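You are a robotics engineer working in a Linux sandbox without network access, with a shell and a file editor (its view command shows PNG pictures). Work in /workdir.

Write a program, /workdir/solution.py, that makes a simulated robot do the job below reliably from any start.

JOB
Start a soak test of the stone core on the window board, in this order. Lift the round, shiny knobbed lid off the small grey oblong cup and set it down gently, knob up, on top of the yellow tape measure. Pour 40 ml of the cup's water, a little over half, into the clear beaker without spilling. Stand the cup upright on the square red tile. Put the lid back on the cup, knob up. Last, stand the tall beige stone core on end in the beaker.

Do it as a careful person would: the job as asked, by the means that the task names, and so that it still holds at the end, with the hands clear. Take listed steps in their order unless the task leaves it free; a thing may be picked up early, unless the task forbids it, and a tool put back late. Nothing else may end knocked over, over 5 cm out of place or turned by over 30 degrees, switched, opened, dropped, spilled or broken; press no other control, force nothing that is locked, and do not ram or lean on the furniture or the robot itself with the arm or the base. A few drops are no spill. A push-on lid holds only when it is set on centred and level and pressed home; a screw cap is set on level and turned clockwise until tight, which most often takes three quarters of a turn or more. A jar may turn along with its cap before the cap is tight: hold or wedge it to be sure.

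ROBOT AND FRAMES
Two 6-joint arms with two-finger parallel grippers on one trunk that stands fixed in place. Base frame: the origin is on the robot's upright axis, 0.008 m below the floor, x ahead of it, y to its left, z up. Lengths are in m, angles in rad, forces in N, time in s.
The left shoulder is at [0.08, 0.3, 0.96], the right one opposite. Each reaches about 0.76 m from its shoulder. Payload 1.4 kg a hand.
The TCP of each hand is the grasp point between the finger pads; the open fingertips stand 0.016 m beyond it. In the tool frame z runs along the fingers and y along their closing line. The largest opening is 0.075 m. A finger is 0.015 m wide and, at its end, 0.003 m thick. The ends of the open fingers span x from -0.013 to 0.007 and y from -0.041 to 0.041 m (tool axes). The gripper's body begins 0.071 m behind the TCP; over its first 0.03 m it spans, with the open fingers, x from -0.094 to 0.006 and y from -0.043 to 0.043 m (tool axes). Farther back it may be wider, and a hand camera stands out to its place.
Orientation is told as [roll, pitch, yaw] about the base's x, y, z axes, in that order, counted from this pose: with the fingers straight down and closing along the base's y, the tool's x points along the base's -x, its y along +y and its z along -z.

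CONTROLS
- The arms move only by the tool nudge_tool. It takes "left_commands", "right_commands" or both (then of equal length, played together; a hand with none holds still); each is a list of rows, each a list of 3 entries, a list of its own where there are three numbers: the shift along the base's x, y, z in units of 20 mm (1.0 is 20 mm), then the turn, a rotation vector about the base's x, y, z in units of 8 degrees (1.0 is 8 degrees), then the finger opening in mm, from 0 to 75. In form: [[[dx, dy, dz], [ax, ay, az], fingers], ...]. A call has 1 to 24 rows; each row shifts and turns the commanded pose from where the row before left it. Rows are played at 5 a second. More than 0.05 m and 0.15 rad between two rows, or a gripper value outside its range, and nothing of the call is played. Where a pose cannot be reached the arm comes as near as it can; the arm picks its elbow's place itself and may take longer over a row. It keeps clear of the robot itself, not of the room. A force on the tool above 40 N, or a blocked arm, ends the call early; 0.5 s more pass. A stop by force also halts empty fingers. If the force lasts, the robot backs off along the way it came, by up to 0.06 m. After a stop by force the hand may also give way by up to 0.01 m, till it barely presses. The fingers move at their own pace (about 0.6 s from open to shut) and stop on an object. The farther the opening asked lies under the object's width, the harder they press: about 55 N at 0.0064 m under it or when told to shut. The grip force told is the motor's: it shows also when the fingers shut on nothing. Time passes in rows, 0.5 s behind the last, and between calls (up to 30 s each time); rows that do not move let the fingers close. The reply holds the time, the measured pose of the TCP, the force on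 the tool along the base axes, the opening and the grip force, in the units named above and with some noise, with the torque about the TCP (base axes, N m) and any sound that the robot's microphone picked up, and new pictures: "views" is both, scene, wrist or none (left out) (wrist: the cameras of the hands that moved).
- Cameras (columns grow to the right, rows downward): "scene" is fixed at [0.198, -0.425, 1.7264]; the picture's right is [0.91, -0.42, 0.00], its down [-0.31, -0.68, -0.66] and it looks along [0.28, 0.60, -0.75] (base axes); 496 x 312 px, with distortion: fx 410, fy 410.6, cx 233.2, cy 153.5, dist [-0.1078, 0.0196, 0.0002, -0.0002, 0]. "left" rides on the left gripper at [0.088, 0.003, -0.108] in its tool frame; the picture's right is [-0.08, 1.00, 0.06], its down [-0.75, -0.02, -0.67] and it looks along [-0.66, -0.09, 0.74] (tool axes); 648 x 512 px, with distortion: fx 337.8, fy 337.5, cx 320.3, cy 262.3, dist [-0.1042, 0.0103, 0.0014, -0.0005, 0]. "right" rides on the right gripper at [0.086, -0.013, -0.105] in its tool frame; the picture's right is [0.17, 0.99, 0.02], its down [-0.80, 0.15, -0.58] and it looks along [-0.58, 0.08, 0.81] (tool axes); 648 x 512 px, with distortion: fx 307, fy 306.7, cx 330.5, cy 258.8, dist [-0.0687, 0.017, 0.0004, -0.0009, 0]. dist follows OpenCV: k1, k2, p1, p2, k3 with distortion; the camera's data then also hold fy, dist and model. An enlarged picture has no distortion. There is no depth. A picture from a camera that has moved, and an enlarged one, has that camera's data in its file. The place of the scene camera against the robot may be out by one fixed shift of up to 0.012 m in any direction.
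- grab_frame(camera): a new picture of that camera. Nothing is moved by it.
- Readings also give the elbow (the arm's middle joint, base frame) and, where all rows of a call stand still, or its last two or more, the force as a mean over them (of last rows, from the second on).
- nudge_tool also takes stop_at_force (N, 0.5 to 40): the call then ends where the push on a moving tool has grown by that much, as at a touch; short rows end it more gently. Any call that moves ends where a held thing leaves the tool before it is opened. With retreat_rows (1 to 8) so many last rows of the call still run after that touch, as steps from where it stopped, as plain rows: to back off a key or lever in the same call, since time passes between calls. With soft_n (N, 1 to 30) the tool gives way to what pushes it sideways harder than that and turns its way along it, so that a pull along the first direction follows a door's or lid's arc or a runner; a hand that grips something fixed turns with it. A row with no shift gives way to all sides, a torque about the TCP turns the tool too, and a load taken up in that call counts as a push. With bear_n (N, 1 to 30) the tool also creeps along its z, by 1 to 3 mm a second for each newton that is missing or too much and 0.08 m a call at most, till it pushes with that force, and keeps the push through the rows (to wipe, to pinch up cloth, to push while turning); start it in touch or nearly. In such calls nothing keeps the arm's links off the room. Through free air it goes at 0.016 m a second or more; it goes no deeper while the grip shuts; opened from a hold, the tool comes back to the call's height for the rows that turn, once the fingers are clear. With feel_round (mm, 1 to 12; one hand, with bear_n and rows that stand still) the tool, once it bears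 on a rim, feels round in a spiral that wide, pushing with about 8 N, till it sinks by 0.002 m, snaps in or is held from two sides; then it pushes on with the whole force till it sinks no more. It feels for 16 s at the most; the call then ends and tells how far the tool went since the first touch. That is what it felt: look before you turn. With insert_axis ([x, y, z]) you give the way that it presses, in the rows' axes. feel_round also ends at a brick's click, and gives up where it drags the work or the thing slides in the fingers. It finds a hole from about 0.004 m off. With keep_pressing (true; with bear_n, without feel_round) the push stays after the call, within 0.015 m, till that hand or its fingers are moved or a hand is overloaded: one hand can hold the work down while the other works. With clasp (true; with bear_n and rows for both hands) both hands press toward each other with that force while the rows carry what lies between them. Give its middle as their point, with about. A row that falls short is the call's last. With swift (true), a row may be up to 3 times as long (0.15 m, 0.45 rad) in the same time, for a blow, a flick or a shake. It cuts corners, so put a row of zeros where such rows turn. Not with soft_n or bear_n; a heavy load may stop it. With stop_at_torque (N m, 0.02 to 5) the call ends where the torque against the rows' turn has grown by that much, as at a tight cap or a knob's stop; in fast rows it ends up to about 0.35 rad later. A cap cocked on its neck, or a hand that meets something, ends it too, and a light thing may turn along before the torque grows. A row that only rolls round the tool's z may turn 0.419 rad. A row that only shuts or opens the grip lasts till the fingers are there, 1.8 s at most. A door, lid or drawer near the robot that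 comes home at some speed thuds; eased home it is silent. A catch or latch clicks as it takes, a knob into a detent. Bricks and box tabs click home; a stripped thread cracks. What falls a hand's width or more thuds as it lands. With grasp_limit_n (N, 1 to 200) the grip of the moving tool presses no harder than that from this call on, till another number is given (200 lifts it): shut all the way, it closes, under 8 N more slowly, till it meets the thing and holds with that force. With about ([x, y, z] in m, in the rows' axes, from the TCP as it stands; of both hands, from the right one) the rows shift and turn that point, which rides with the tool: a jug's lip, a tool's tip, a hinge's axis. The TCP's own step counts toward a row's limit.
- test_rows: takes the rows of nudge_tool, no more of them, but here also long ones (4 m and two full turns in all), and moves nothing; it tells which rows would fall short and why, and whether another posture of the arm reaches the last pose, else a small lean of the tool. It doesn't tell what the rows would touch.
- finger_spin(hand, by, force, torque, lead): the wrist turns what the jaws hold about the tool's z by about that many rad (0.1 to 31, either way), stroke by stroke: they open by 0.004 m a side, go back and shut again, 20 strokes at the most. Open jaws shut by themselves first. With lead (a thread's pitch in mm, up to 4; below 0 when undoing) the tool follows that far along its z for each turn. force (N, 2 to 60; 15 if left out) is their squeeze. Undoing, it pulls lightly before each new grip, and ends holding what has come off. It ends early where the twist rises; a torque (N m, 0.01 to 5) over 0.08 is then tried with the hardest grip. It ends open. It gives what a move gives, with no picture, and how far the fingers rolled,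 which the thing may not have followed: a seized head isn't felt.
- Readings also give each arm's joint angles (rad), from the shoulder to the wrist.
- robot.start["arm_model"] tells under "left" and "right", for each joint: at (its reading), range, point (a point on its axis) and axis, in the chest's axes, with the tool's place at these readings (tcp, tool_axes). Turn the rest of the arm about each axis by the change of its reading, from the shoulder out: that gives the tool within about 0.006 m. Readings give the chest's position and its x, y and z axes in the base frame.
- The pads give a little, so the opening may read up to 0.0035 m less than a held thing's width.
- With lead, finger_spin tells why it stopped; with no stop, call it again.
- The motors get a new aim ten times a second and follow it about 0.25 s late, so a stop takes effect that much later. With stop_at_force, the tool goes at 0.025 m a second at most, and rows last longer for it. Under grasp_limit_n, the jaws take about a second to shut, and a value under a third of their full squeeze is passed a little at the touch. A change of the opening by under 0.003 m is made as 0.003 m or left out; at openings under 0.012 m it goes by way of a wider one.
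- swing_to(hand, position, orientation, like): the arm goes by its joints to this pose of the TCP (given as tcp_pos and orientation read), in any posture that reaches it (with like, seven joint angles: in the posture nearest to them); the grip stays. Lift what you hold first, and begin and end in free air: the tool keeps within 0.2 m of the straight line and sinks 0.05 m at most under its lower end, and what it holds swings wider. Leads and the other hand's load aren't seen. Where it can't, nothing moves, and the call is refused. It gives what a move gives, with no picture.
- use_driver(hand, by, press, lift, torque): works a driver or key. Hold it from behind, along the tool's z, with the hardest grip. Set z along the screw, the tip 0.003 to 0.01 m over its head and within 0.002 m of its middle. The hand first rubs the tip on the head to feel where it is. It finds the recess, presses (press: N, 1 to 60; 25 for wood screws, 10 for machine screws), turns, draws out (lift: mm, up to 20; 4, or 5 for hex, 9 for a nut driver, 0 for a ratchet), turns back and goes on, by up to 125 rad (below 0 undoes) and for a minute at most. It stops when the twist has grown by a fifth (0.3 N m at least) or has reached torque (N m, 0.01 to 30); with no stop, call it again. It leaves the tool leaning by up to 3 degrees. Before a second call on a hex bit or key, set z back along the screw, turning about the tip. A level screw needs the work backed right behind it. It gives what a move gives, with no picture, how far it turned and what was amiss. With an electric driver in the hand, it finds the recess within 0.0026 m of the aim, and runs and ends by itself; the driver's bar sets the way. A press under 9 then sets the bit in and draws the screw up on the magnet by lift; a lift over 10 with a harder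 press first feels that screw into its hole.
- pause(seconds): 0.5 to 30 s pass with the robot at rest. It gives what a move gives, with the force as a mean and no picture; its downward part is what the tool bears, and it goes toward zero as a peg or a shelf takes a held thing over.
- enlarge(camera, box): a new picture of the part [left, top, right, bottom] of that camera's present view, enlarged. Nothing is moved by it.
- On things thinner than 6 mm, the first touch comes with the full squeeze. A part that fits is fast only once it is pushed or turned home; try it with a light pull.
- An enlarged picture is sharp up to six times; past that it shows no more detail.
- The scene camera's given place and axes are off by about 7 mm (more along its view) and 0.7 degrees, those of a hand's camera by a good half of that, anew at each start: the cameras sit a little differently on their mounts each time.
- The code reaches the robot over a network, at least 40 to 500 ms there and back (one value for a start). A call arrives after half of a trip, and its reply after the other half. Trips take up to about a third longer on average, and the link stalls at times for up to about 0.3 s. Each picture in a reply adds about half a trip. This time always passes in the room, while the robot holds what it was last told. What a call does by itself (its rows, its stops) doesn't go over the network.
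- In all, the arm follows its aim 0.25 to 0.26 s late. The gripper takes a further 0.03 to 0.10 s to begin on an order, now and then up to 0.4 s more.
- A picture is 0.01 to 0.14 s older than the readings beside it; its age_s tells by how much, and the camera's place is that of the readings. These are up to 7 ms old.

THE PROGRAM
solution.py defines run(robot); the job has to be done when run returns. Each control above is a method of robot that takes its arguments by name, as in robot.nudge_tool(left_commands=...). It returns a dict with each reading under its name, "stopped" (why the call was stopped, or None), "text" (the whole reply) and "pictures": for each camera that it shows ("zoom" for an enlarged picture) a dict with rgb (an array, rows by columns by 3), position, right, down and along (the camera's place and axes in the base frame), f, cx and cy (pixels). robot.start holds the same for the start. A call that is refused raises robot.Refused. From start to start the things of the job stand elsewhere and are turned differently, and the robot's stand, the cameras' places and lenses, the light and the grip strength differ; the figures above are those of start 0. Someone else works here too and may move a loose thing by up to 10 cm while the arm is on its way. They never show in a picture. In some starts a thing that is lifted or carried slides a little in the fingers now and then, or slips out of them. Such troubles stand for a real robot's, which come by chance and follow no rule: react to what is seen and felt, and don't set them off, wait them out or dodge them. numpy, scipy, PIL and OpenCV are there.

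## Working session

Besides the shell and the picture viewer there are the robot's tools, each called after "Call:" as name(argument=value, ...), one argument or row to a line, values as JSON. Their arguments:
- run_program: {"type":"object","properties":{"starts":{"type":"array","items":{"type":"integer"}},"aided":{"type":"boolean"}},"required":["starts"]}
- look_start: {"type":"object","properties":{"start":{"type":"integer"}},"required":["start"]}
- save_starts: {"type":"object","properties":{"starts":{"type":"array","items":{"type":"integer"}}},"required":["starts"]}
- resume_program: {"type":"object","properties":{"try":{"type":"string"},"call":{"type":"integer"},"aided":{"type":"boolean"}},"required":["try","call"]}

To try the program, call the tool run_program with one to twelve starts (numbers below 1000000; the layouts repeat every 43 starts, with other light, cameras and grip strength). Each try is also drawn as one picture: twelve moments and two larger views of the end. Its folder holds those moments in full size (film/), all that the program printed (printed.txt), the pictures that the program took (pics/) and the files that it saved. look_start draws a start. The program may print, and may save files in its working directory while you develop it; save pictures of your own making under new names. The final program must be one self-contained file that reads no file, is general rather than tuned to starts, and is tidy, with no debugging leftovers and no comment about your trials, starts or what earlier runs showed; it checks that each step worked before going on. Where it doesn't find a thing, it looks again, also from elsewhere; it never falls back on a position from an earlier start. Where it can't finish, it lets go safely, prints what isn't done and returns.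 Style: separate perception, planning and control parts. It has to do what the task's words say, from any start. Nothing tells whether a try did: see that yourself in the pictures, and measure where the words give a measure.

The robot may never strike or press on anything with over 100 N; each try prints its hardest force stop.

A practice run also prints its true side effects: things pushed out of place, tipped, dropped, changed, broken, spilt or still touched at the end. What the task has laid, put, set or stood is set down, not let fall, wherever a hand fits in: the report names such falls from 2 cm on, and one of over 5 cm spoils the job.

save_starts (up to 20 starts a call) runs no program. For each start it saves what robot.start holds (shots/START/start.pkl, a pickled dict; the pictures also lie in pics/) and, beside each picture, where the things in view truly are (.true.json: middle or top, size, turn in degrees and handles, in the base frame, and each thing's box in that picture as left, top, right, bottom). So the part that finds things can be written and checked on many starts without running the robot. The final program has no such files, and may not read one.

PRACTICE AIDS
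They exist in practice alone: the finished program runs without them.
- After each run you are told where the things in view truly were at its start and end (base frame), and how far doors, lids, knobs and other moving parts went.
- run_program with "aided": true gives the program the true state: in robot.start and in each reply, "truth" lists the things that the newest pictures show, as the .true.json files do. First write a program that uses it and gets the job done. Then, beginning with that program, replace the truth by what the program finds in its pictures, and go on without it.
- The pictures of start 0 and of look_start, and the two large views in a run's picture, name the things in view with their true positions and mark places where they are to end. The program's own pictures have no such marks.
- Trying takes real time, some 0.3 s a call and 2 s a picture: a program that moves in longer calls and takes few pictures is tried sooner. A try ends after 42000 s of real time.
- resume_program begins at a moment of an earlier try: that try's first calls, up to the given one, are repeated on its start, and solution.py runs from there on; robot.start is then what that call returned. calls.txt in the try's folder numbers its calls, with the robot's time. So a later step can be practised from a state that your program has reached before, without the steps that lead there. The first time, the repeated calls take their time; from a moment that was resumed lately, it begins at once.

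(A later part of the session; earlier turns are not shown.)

Call:
run_program(
  starts=[500,504,508,512,516,520],
)

```text
start 500: the program ran to its end; ended at 249 s after 131 calls; force stops 0; side effects: none; picture: runs/038_start500/film.png
truly, at the start (base frame, m): plug middle [0.472, 0.015, 0.958], turned 159.0 degrees; tape measure middle [0.359, 0.065, 0.898], turned -86.0 degrees; gauging cup middle [0.472, 0.015, 0.907], turned 159.0 degrees; test beaker middle [0.501, 0.128, 0.915], turned 175.0 degrees; lifted quarry tile middle [0.458, 0.397, 0.88], turned 10.0 degrees; stone core middle [0.5, -0.151, 0.942], turned 136.0 degrees; scrap of red barrier tape middle [0.43, -0.228, 0.876], its own corners [[0.35, -0.22, 0.87], [0.361, -0.27, 0.874], [0.51, -0.238, 0.872], [0.5, -0.189, 0.87]], 81% lying open; yellow card middle [0.334, -0.172, 0.871], its own corners [[0.31, -0.144, 0.87], [0.308, -0.199, 0.87], [0.358, -0.2, 0.87], [0.36, -0.146, 0.87]], 100% lying open; tape measure hook middle [0.362, 0.023, 0.883], slid to -0.0 (shut 0.0, open 0.074); laser level middle [0.45, 0.591, 0.991], turned -106.0 degrees; laser level power button middle [0.385, 0.61, 0.912], slid to -0.0 (shut 0.0, open 0.003)
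truly, at the end (base frame, m): plug middle [0.458, 0.397, 0.978], turned -163.0 degrees; tape measure middle [0.359, 0.065, 0.898], turned -86.0 degrees; gauging cup middle [0.458, 0.396, 0.927], turned -170.0 degrees; test beaker middle [0.501, 0.128, 0.915], turned 175.0 degrees; lifted quarry tile middle [0.458, 0.397, 0.88], turned 10.0 degrees; stone core middle [0.507, 0.124, 0.946], turned 136.0 degrees; laser level power button middle [0.385, 0.61, 0.912], slid to -0.0 (shut 0.0, open 0.003); laser level middle [0.45, 0.591, 0.991], turned -106.0 degrees; yellow card middle [0.334, -0.172, 0.871], its own corners [[0.31, -0.144, 0.87], [0.308, -0.199, 0.87], [0.358, -0.2, 0.87], [0.36, -0.146, 0.87]], 100% lying open; scrap of red barrier tape middle [0.43, -0.228, 0.876], its own corners [[0.35, -0.22, 0.87], [0.361, -0.27, 0.874], [0.51, -0.238, 0.872], [0.5, -0.189, 0.87]], 81% lying open
truly, parts that move: tape measure hook slides from 0 (shut) to 74 (open) mm: -0 at the start, -0 to -0 on the way, -0 at the end; laser level power button slides from 0 (shut) to 3 (open) mm: -0 at the start, -0 to -0 on the way, -0 at the end; laser level head turns from 0 (shut) to 360 (open) degrees: 0 at the start, 0 to 0 on the way, 0 at the end; front window left casement turns from 0 (shut) to 75 (open) degrees: 0 at the start, 0 to 0 on the way, 0 at the end; front window right casement turns from 0 (shut) to 75 (open) degrees: 0 at the start, 0 to 0 on the way, 0 at the end
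Done: find the things
Done: set the lid on the tape measure
Poured 40.4 ml of 71.3 ml.
Done: pour 40 ml into the beaker and stand the cup on the tile
Done: put the lid back on the cup
Done: stand the core in the beaker
Done: check that all still stands in its place

start 504: the program ran to its end; ended at 252 s after 137 calls; force stops 0; side effects: none; picture: runs/038_start504/film.png
truly, at the start (base frame, m): plug middle [0.472, -0.059, 0.951], turned -176.0 degrees; tape measure middle [0.485, 0.045, 0.89], turned -14.0 degrees; gauging cup middle [0.472, -0.059, 0.9], turned -176.0 degrees; test beaker middle [0.425, 0.161, 0.908], turned -18.0 degrees; lifted quarry tile middle [0.486, 0.315, 0.873], turned 179.0 degrees; stone core middle [0.424, -0.174, 0.935], turned -84.0 degrees; yellow card middle [0.353, -0.2, 0.864], its own corners [[0.33, -0.171, 0.863], [0.326, -0.226, 0.863], [0.376, -0.229, 0.863], [0.38, -0.174, 0.863]], 100% lying open; scrap of red barrier tape middle [0.448, -0.26, 0.869], its own corners [[0.368, -0.248, 0.863], [0.377, -0.299, 0.867], [0.527, -0.272, 0.865], [0.519, -0.223, 0.863]], 81% lying open; laser level power button middle [0.432, 0.58, 0.905], slid to -0.0 (shut 0.0, open 0.003); laser level middle [0.496, 0.559, 0.984], turned -108.0 degrees; offcut of red cord middle [0.483, 0.689, 0.868]
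truly, at the end (base frame, m): plug middle [0.483, 0.315, 0.971], turned -119.0 degrees; tape measure middle [0.485, 0.045, 0.89], turned -14.0 degrees; gauging cup middle [0.485, 0.315, 0.92], turned 179.0 degrees; test beaker middle [0.425, 0.161, 0.908], turned -18.0 degrees; lifted quarry tile middle [0.486, 0.315, 0.873], turned 179.0 degrees; stone core middle [0.427, 0.16, 0.939], turned -55.0 degrees; laser level power button middle [0.432, 0.58, 0.905], slid to -0.0 (shut 0.0, open 0.003); laser level middle [0.496, 0.559, 0.984], turned -108.0 degrees; yellow card middle [0.353, -0.2, 0.864], its own corners [[0.33, -0.171, 0.863], [0.326, -0.226, 0.863], [0.376, -0.229, 0.863], [0.38, -0.174, 0.863]], 100% lying open; scrap of red barrier tape middle [0.448, -0.26, 0.869], its own corners [[0.368, -0.248, 0.863], [0.377, -0.299, 0.867], [0.527, -0.272, 0.865], [0.519, -0.223, 0.863]], 81% lying open; offcut of red cord middle [0.483, 0.689, 0.868]
truly, parts that move: laser level power button slides from 0 (shut) to 3 (open) mm: -0 at the start, -0 to -0 on the way, -0 at the end; laser level head turns from 0 (shut) to 360 (open) degrees: 0 at the start, 0 to 0 on the way, 0 at the end; front window left casement turns from 0 (shut) to 75 (open) degrees: 0 at the start, 0 to 0 on the way, 0 at the end; front window right casement turns from 0 (shut) to 75 (open) degrees: 0 at the start, 0 to 0 on the way, 0 at the end
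Done: find the things
Done: set the lid on the tape measure
Poured 41.2 ml of 72.1 ml.
Done: pour 40 ml into the beaker and stand the cup on the tile
Done: put the lid back on the cup
Done: stand the core in the beaker
Done: check that all still stands in its place

start 508: the program ran to its end; ended at 322 s after 164 calls; force stops 0; side effects: none; picture: runs/038_start508/film.png
truly, at the start (base frame, m): plug middle [0.483, 0.148, 0.963], turned -171.0 degrees; tape measure middle [0.337, 0.245, 0.901], turned 83.0 degrees; gauging cup middle [0.474, 0.136, 0.912], turned -112.0 degrees; test beaker middle [0.46, 0.281, 0.919], turned -6.0 degrees; lifted quarry tile middle [0.393, 0.41, 0.884], turned -142.0 degrees; stone core middle [0.559, 0.029, 0.947], turned -1.0 degrees; tape measure hook middle [0.342, 0.286, 0.887], slid to -0.0 (shut 0.0, open 0.073); laser level middle [0.396, 0.695, 0.995], turned -99.0 degrees; yellow card middle [0.378, -0.077, 0.875], its own corners [[0.35, -0.052, 0.874], [0.355, -0.107, 0.874], [0.405, -0.102, 0.874], [0.4, -0.047, 0.875]], 100% lying open; scrap of red barrier tape middle [0.48, -0.121, 0.88], its own corners [[0.4, -0.122, 0.874], [0.417, -0.17, 0.878], [0.561, -0.12, 0.877], [0.545, -0.073, 0.874]], 81% lying open
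truly, at the end (base frame, m): plug middle [0.396, 0.411, 0.983], turned -127.0 degrees; tape measure middle [0.337, 0.245, 0.901], turned 83.0 degrees; gauging cup middle [0.395, 0.411, 0.932], turned -160.0 degrees; test beaker middle [0.46, 0.281, 0.919], turned -6.0 degrees; lifted quarry tile middle [0.393, 0.41, 0.884], turned -142.0 degrees; stone core middle [0.46, 0.282, 0.951], turned -11.0 degrees; tape measure hook middle [0.342, 0.286, 0.887], slid to -0.0 (shut 0.0, open 0.073); laser level head middle [0.401, 0.694, 1.029], turned to 0.0 degrees (shut 0.0, open 360.0); laser level middle [0.396, 0.695, 0.995], turned -99.0 degrees; yellow card middle [0.378, -0.077, 0.875], its own corners [[0.35, -0.052, 0.874], [0.355, -0.107, 0.874], [0.405, -0.102, 0.874], [0.4, -0.047, 0.875]], 100% lying open
truly, parts that move: tape measure hook slides from 0 (shut) to 73 (open) mm: -0 at the start, -0 to -0 on the way, -0 at the end; laser level head turns from 0 (shut) to 360 (open) degrees: 0 at the start, 0 to 0 on the way, 0 at the end; front window right casement turns from 0 (shut) to 75 (open) degrees: 0 at the start, 0 to 0 on the way, 0 at the end; laser level power button slides from 0 (shut) to 3 (open) mm: -0 at the start, -0 to -0 on the way, -0 at the end
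Done: find the things
Done: set the lid on the tape measure
Poured 39.6 ml of 71.3 ml.
Done: pour 40 ml into the beaker and stand the cup on the tile
Done: put the lid back on the cup
Done: stand the core in the beaker
Done: check that all still stands in its place

start 512: the program ran to its end; ended at 302 s after 170 calls; force stops 0; side effects: none; picture: runs/038_start512/film.png
truly, at the start (base frame, m): plug middle [0.638, -0.116, 0.945], turned -177.0 degrees; tape measure middle [0.63, 0.074, 0.884], turned -151.0 degrees; gauging cup middle [0.638, -0.116, 0.894], turned -177.0 degrees; test beaker middle [0.742, -0.02, 0.902], turned 120.0 degrees; lifted quarry tile middle [0.779, 0.256, 0.867], turned -173.0 degrees; stone core middle [0.574, -0.258, 0.929], turned 142.0 degrees; yellow card middle [0.421, -0.172, 0.858], its own corners [[0.418, -0.135, 0.857], [0.384, -0.178, 0.857], [0.423, -0.209, 0.857], [0.457, -0.166, 0.857]], 100% lying open; scrap of red barrier tape middle [0.465, -0.274, 0.862], its own corners [[0.406, -0.219, 0.857], [0.385, -0.266, 0.86], [0.524, -0.329, 0.86], [0.545, -0.284, 0.857]], 83% lying open; tape measure hook middle [0.593, 0.053, 0.869], slid to -0.0 (shut 0.0, open 0.074)
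truly, at the end (base frame, m): plug middle [0.77, 0.261, 0.965], turned -139.0 degrees; tape measure middle [0.63, 0.074, 0.884], turned -151.0 degrees; gauging cup middle [0.77, 0.259, 0.914], turned 171.0 degrees; test beaker middle [0.742, -0.02, 0.902], turned 120.0 degrees; lifted quarry tile middle [0.779, 0.256, 0.867], turned -173.0 degrees; stone core middle [0.744, -0.018, 0.933], turned -158.0 degrees; yellow card middle [0.421, -0.172, 0.858], its own corners [[0.418, -0.135, 0.857], [0.384, -0.178, 0.857], [0.423, -0.209, 0.857], [0.457, -0.166, 0.857]], 100% lying open; scrap of red barrier tape middle [0.465, -0.274, 0.862], its own corners [[0.406, -0.218, 0.857], [0.385, -0.266, 0.86], [0.524, -0.329, 0.86], [0.545, -0.284, 0.857]], 83% lying open
truly, parts that move: tape measure hook slides from 0 (shut) to 74 (open) mm: -0 at the start, -0 to -0 on the way, -0 at the end; laser level head turns from 0 (shut) to 360 (open) degrees: 0 at the start, 0 to 0 on the way, 0 at the end; laser level power button slides from 0 (shut) to 3 (open) mm: -0 at the start, -0 to -0 on the way, -0 at the end; front window right casement turns from 0 (shut) to 75 (open) degrees: 0 at the start, 0 to 0 on the way, 0 at the end
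Done: find the things
Done: set the lid on the tape measure
Poured 38.2 ml of 72.9 ml.
Done: pour 40 ml into the beaker and stand the cup on the tile
Done: put the lid back on the cup
Done: stand the core in the beaker
Done: check that all still stands in its place

start 516: the program ran to its end; ended at 263 s after 159 calls; force stops 0; side effects: none; picture: runs/038_start516/film.png
truly, at the start (base frame, m): plug middle [0.442, -0.056, 0.961], turned 100.0 degrees; tape measure middle [0.431, 0.08, 0.899], turned 145.0 degrees; gauging cup middle [0.442, -0.056, 0.91], turned 100.0 degrees; test beaker middle [0.55, 0.109, 0.918], turned 87.0 degrees; lifted quarry tile middle [0.505, 0.3, 0.883], turned 157.0 degrees; stone core middle [0.543, -0.148, 0.945], turned -9.0 degrees; yellow card middle [0.402, -0.178, 0.874], its own corners [[0.381, -0.148, 0.873], [0.374, -0.202, 0.873], [0.424, -0.208, 0.873], [0.43, -0.154, 0.873]], 100% lying open; scrap of red barrier tape middle [0.493, -0.242, 0.878], its own corners [[0.414, -0.227, 0.873], [0.421, -0.278, 0.877], [0.572, -0.258, 0.875], [0.567, -0.209, 0.873]], 81% lying open; tape measure hook middle [0.398, 0.103, 0.885], slid to -0.0 (shut 0.0, open 0.07); laser level power button middle [0.521, 0.597, 0.915], slid to -0.0 (shut 0.0, open 0.003); laser level middle [0.584, 0.573, 0.993], turned -111.0 degrees
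truly, at the end (base frame, m): plug middle [0.507, 0.3, 0.981], turned 142.0 degrees; tape measure middle [0.431, 0.08, 0.899], turned 145.0 degrees; gauging cup middle [0.506, 0.301, 0.93], turned 180.0 degrees; test beaker middle [0.55, 0.109, 0.918], turned 87.0 degrees; lifted quarry tile middle [0.505, 0.3, 0.883], turned 157.0 degrees; stone core middle [0.553, 0.108, 0.949], turned 11.0 degrees; laser level power button middle [0.521, 0.597, 0.915], slid to -0.0 (shut 0.0, open 0.003); yellow card middle [0.402, -0.178, 0.874], its own corners [[0.381, -0.148, 0.873], [0.374, -0.202, 0.873], [0.424, -0.208, 0.873], [0.43, -0.154, 0.873]], 100% lying open; laser level middle [0.584, 0.573, 0.993], turned -111.0 degrees; scrap of red barrier tape middle [0.493, -0.242, 0.878], its own corners [[0.414, -0.227, 0.873], [0.421, -0.278, 0.877], [0.572, -0.258, 0.875], [0.567, -0.209, 0.873]], 81% lying open; tape measure hook middle [0.398, 0.103, 0.885], slid to -0.0 (shut 0.0, open 0.07)
truly, parts that move: tape measure hook slides from 0 (shut) to 70 (open) mm: -0 at the start, -0 to -0 on the way, -0 at the end; laser level power button slides from 0 (shut) to 3 (open) mm: -0 at the start, -0 to -0 on the way, -0 at the end; laser level head turns from 0 (shut) to 360 (open) degrees: 0 at the start, 0 to 0 on the way, 0 at the end; front window right casement turns from 0 (shut) to 75 (open) degrees: 0 at the start, 0 to 0 on the way, 0 at the end
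Done: find the things
Done: set the lid on the tape measure
Poured 37.4 ml of 71.3 ml.
Done: pour 40 ml into the beaker and stand the cup on the tile
Done: put the lid back on the cup
Done: stand the core in the beaker
Done: check that all still stands in its place

start 520: the program ran to its end; ended at 318 s after 159 calls; force stops 0; side effects: core sample on the floor; picture: runs/038_start520/film.png
truly, at the start (base frame, m): plug middle [0.503, 0.1, 0.947], turned -139.0 degrees; tape measure middle [0.352, 0.107, 0.886], turned 125.0 degrees; gauging cup middle [0.503, 0.1, 0.896], turned 41.0 degrees; test beaker middle [0.512, 0.242, 0.903], turned -103.0 degrees; lifted quarry tile middle [0.439, 0.472, 0.868], turned -2.0 degrees; stone core middle [0.431, -0.017, 0.931], turned 64.0 degrees; tape measure hook middle [0.327, 0.142, 0.871], slid to -0.0 (shut 0.0, open 0.075); yellow card middle [0.362, -0.06, 0.859], its own corners [[0.335, -0.035, 0.858], [0.34, -0.09, 0.858], [0.39, -0.085, 0.858], [0.385, -0.031, 0.858]], 100% lying open; laser level middle [0.381, 0.712, 0.979], turned -99.0 degrees; scrap of red barrier tape middle [0.465, -0.104, 0.864], its own corners [[0.384, -0.105, 0.858], [0.402, -0.154, 0.862], [0.546, -0.103, 0.86], [0.53, -0.056, 0.858]], 81% lying open
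truly, at the end (base frame, m): plug middle [0.352, 0.105, 0.927], turned -170.0 degrees; tape measure middle [0.352, 0.107, 0.886], turned 125.0 degrees; gauging cup middle [0.503, 0.1, 0.896], turned 41.0 degrees; test beaker middle [0.512, 0.242, 0.903], turned -103.0 degrees; lifted quarry tile middle [0.439, 0.472, 0.868], turned -2.0 degrees; stone core middle [0.197, 0.318, 0.021], turned 156.0 degrees; laser level middle [0.381, 0.712, 0.979], turned -99.0 degrees; tape measure hook middle [0.327, 0.142, 0.871], slid to -0.0 (shut 0.0, open 0.075)
truly, parts that move: tape measure hook slides from 0 (shut) to 75 (open) mm: -0 at the start, -0 to -0 on the way, -0 at the end; front window right casement turns from 0 (shut) to 75 (open) degrees: 0 at the start, 0 to 0 on the way, 0 at the end; laser level head turns from 0 (shut) to 360 (open) degrees: 0 at the start, 0 to 0 on the way, 0 at the end; laser level power button slides from 0 (shut) to 3 (open) mm: -0 at the start, -0 to -0 on the way, -0 at the end
Done: find the things
Done: set the lid on the tape measure
Trouble: the left arm stopped: stopped in row 20 (left hand): the held thing left the tool; the commanded pose is now the measured one
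Trouble: the core can't be found
Trouble: the core can't be found
Trouble: the core can't be found
Trouble: the core can't be found
Trouble: the core can't be found
Trouble: the core can't be found
Trouble: the core can't be found
NOT done: pour 40 ml into the beaker and stand the cup on the tile
NOT done: put the lid back on the cup
NOT done: stand the core in the beaker
NOT done: check that all still stands in its place
```

```bash
cd /workdir && md5sum solution.py && ls runs | tail -8 && cat runs/038_start520/printed.txt | tail -20 && tail -30 runs/038_start520/calls.txt | cut -c1-260 && ls runs/038_start520 runs/038_start520/film
```

```text
27d8ecbe1a0dda5f6b21071a01f46c8a  solution.py
037_start426
037_start469
038_start500
038_start504
038_start508
038_start512
038_start516
038_start520
Done: find the things
Done: set the lid on the tape measure
Trouble: the left arm stopped: stopped in row 20 (left hand): the held thing left the tool; the commanded pose is now the measured one
Trouble: the core can't be found
Trouble: the core can't be found
Trouble: the core can't be found
Trouble: the core can't be found
Trouble: the core can't be found
Trouble: the core can't be found
Trouble: the core can't be found
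NOT done: pour 40 ml into the beaker and stand the cup on the tile
NOT done: put the lid back on the cup
NOT done: stand the core in the beaker
NOT done: check that all still stands in its place
130 252.8 s grab_frame
131 256.3 s nudge_tool
132 256.5 s grab_frame
133 260.1 s nudge_tool
134 260.2 s grab_frame
135 263.8 s nudge_tool
136 263.9 s grab_frame
137 268.4 s nudge_tool
138 268.6 s grab_frame
139 273.7 s nudge_tool
140 273.8 s grab_frame
141 278.6 s nudge_tool
142 278.8 s grab_frame
143 282.0 s nudge_tool
144 285.4 s nudge_tool
145 285.5 s grab_frame
146 288.7 s nudge_tool
147 288.8 s grab_frame
148 292.5 s nudge_tool
149 292.6 s grab_frame
150 296.7 s nudge_tool
151 296.8 s grab_frame
152 301.1 s nudge_tool
153 301.2 s grab_frame
154 305.7 s nudge_tool
155 305.9 s grab_frame
156 311.1 s nudge_tool
157 311.2 s grab_frame
158 314.4 s nudge_tool
159 317.5 s nudge_tool
runs/038_start520:
calls.txt
film
film.png
pics
printed.txt
solution.py

runs/038_start520/film:
00_0s.png
01_18s.png
02_46s.png
03_63s.png
04_84s.png
05_104s.png
06_130s.png
07_155s.png
08_189s.png
09_231s.png
10_279s.png
11_318s.png
```

```bash
cd /workdir && wc -l src/*
```

```text
    39 src/00_head.py
   133 src/10_geometry.py
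   166 src/20_robot.py
   169 src/25_things.py
   248 src/30_views.py
   231 src/35_board.py
   242 src/40_finding.py
   430 src/50_planning.py
   171 src/70_arm.py
   251 src/75_hand.py
   230 src/90_job.py
  2310 total
```

```bash
cd /workdir && sed -n 1,110p runs/038_start520/calls.txt | tr '\n' ';' | cut -c1-3500; ls runs/038_start520/pics | head -150 | tr '\n' ' '
```

```text
1 1.0 s nudge_tool;2 3.4 s nudge_tool;3 5.3 s nudge_tool;4 5.4 s grab_frame;5 7.4 s nudge_tool;6 7.5 s grab_frame;7 10.6 s nudge_tool;8 10.7 s grab_frame;9 12.8 s nudge_tool;10 12.9 s grab_frame;11 15.4 s nudge_tool;12 15.6 s grab_frame;13 18.3 s nudge_tool;14 18.4 s grab_frame;15 20.7 s nudge_tool;16 20.9 s grab_frame;17 25.8 s nudge_tool;18 26.0 s grab_frame;19 40.2 s nudge_tool;20 45.8 s nudge_tool;21 47.0 s nudge_tool;22 47.2 s grab_frame;23 49.8 s nudge_tool;24 49.9 s grab_frame;25 51.0 s nudge_tool;26 52.3 s nudge_tool;27 53.2 s nudge_tool;28 55.0 s nudge_tool;29 55.1 s grab_frame;30 56.6 s nudge_tool;31 56.8 s grab_frame;32 59.7 s nudge_tool;33 59.9 s grab_frame;34 61.5 s nudge_tool;35 62.9 s nudge_tool;36 63.0 s grab_frame;37 64.3 s nudge_tool;38 65.9 s nudge_tool;39 67.0 s nudge_tool;40 67.9 s nudge_tool;41 70.1 s nudge_tool;42 73.7 s grab_frame;43 78.0 s nudge_tool;44 78.1 s grab_frame;45 80.6 s nudge_tool;46 80.8 s grab_frame;47 82.4 s nudge_tool;48 83.8 s nudge_tool;49 85.4 s nudge_tool;50 85.6 s grab_frame;51 90.8 s nudge_tool;52 92.1 s nudge_tool;53 94.3 s nudge_tool;54 96.3 s nudge_tool;55 96.5 s grab_frame;56 100.3 s nudge_tool;57 100.4 s grab_frame;58 104.0 s nudge_tool;59 104.1 s grab_frame;60 107.6 s nudge_tool;61 107.7 s grab_frame;62 111.7 s nudge_tool;63 111.9 s grab_frame;64 115.9 s nudge_tool;65 116.0 s grab_frame;66 121.1 s nudge_tool;67 121.2 s grab_frame;68 124.7 s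 nudge_tool;69 126.9 s nudge_tool;70 127.0 s grab_frame;71 130.3 s nudge_tool;72 130.5 s grab_frame;73 133.8 s nudge_tool;74 133.9 s grab_frame;75 137.8 s nudge_tool;76 137.9 s grab_frame;77 141.7 s nudge_tool;78 141.8 s grab_frame;79 146.1 s nudge_tool;80 146.4 s grab_frame;81 150.7 s nudge_tool;82 150.8 s grab_frame;83 154.8 s nudge_tool;84 157.1 s nudge_tool;85 157.2 s grab_frame;86 160.7 s nudge_tool;87 160.8 s grab_frame;88 164.3 s nudge_tool;89 164.4 s grab_frame;90 168.0 s nudge_tool;91 168.2 s grab_frame;92 171.8 s nudge_tool;93 171.9 s grab_frame;94 177.8 s nudge_tool;95 177.9 s grab_frame;96 182.6 s nudge_tool;97 182.7 s grab_frame;98 186.4 s nudge_tool;99 188.6 s nudge_tool;100 188.7 s grab_frame;101 192.4 s nudge_tool;102 192.5 s grab_frame;103 196.1 s nudge_tool;104 196.2 s grab_frame;105 200.7 s nudge_tool;106 200.8 s grab_frame;107 205.6 s nudge_tool;108 205.7 s grab_frame;109 210.6 s nudge_tool;110 210.7 s grab_frame;
000_left.json 000_left.png 000_right.json 000_right.png 000_scene.json 000_scene.png 005_left.json 005_left.png 007_left.json 007_left.png 010_left.json 010_left.png 012_left.json 012_left.png 014_left.json 014_left.png 017_left.json 017_left.png 019_left.json 019_left.png 022_left.json 022_left.png 028_left.json 028_left.png 030_left.json 030_left.png 036_left.json 036_left.png 039_left.json 039_left.png 041_left.json 041_left.png 045_left.json 045_left.png 052_left.json 052_left.png 055_left.json 055_left.png 057_left.json 057_left.png 062_left.json 062_left.png 069_left.json 069_left.png 071_left.json 071_left.png 074_left.json 074_left.png 076_left.json 076_left.png 079_left.json 079_left.png 081_left.json 081_left.png 084_left.json 084_left.png 087_left.json 087_left.png 090_left.json 090_left.png 092_left.json 092_left.png 095_left.json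 095_left.png 097_left.json 097_left.png 100_left.json 100_left.png 102_left.json 102_left.png 106_left.json 106_left.png 108_left.json 108_left.png 111_left.json 111_left.png 113_left.json 113_left.png 115_left.json 115_left.png 118_left.json 118_left.png 120_left.json 120_left.png 124_left.json 124_left.png 126_left.json 126_left.png 128_left.json 128_left.png 131_left.json 131_left.png 133_left.json 133_left.png 135_left.json 135_left.png 138_left.json 138_left.png 141_left.json 141_left.png 143_left.json 143_left.png 146_left.json 146_left.png 148_left.json 148_left.png 150_left.json 150_left.png 152_left.json 152_left.png 155_left.json 155_left.png 158_left.json 158_left.png 160_left.json 160_left.png 163_left.json 163_left.png 165_left.json 165_left.png 167_left.json 167_left.png 169_left.json 169_left.png 172_left.json 172_left.png 175_left.json 175_left.png 177_left.json 177_left.png 179_left.json 179_left.png 182_left.json 182_left.png 184_left.json 184_left.png 186_left.json 186_left.png 188_left.json 188_left.png 
```

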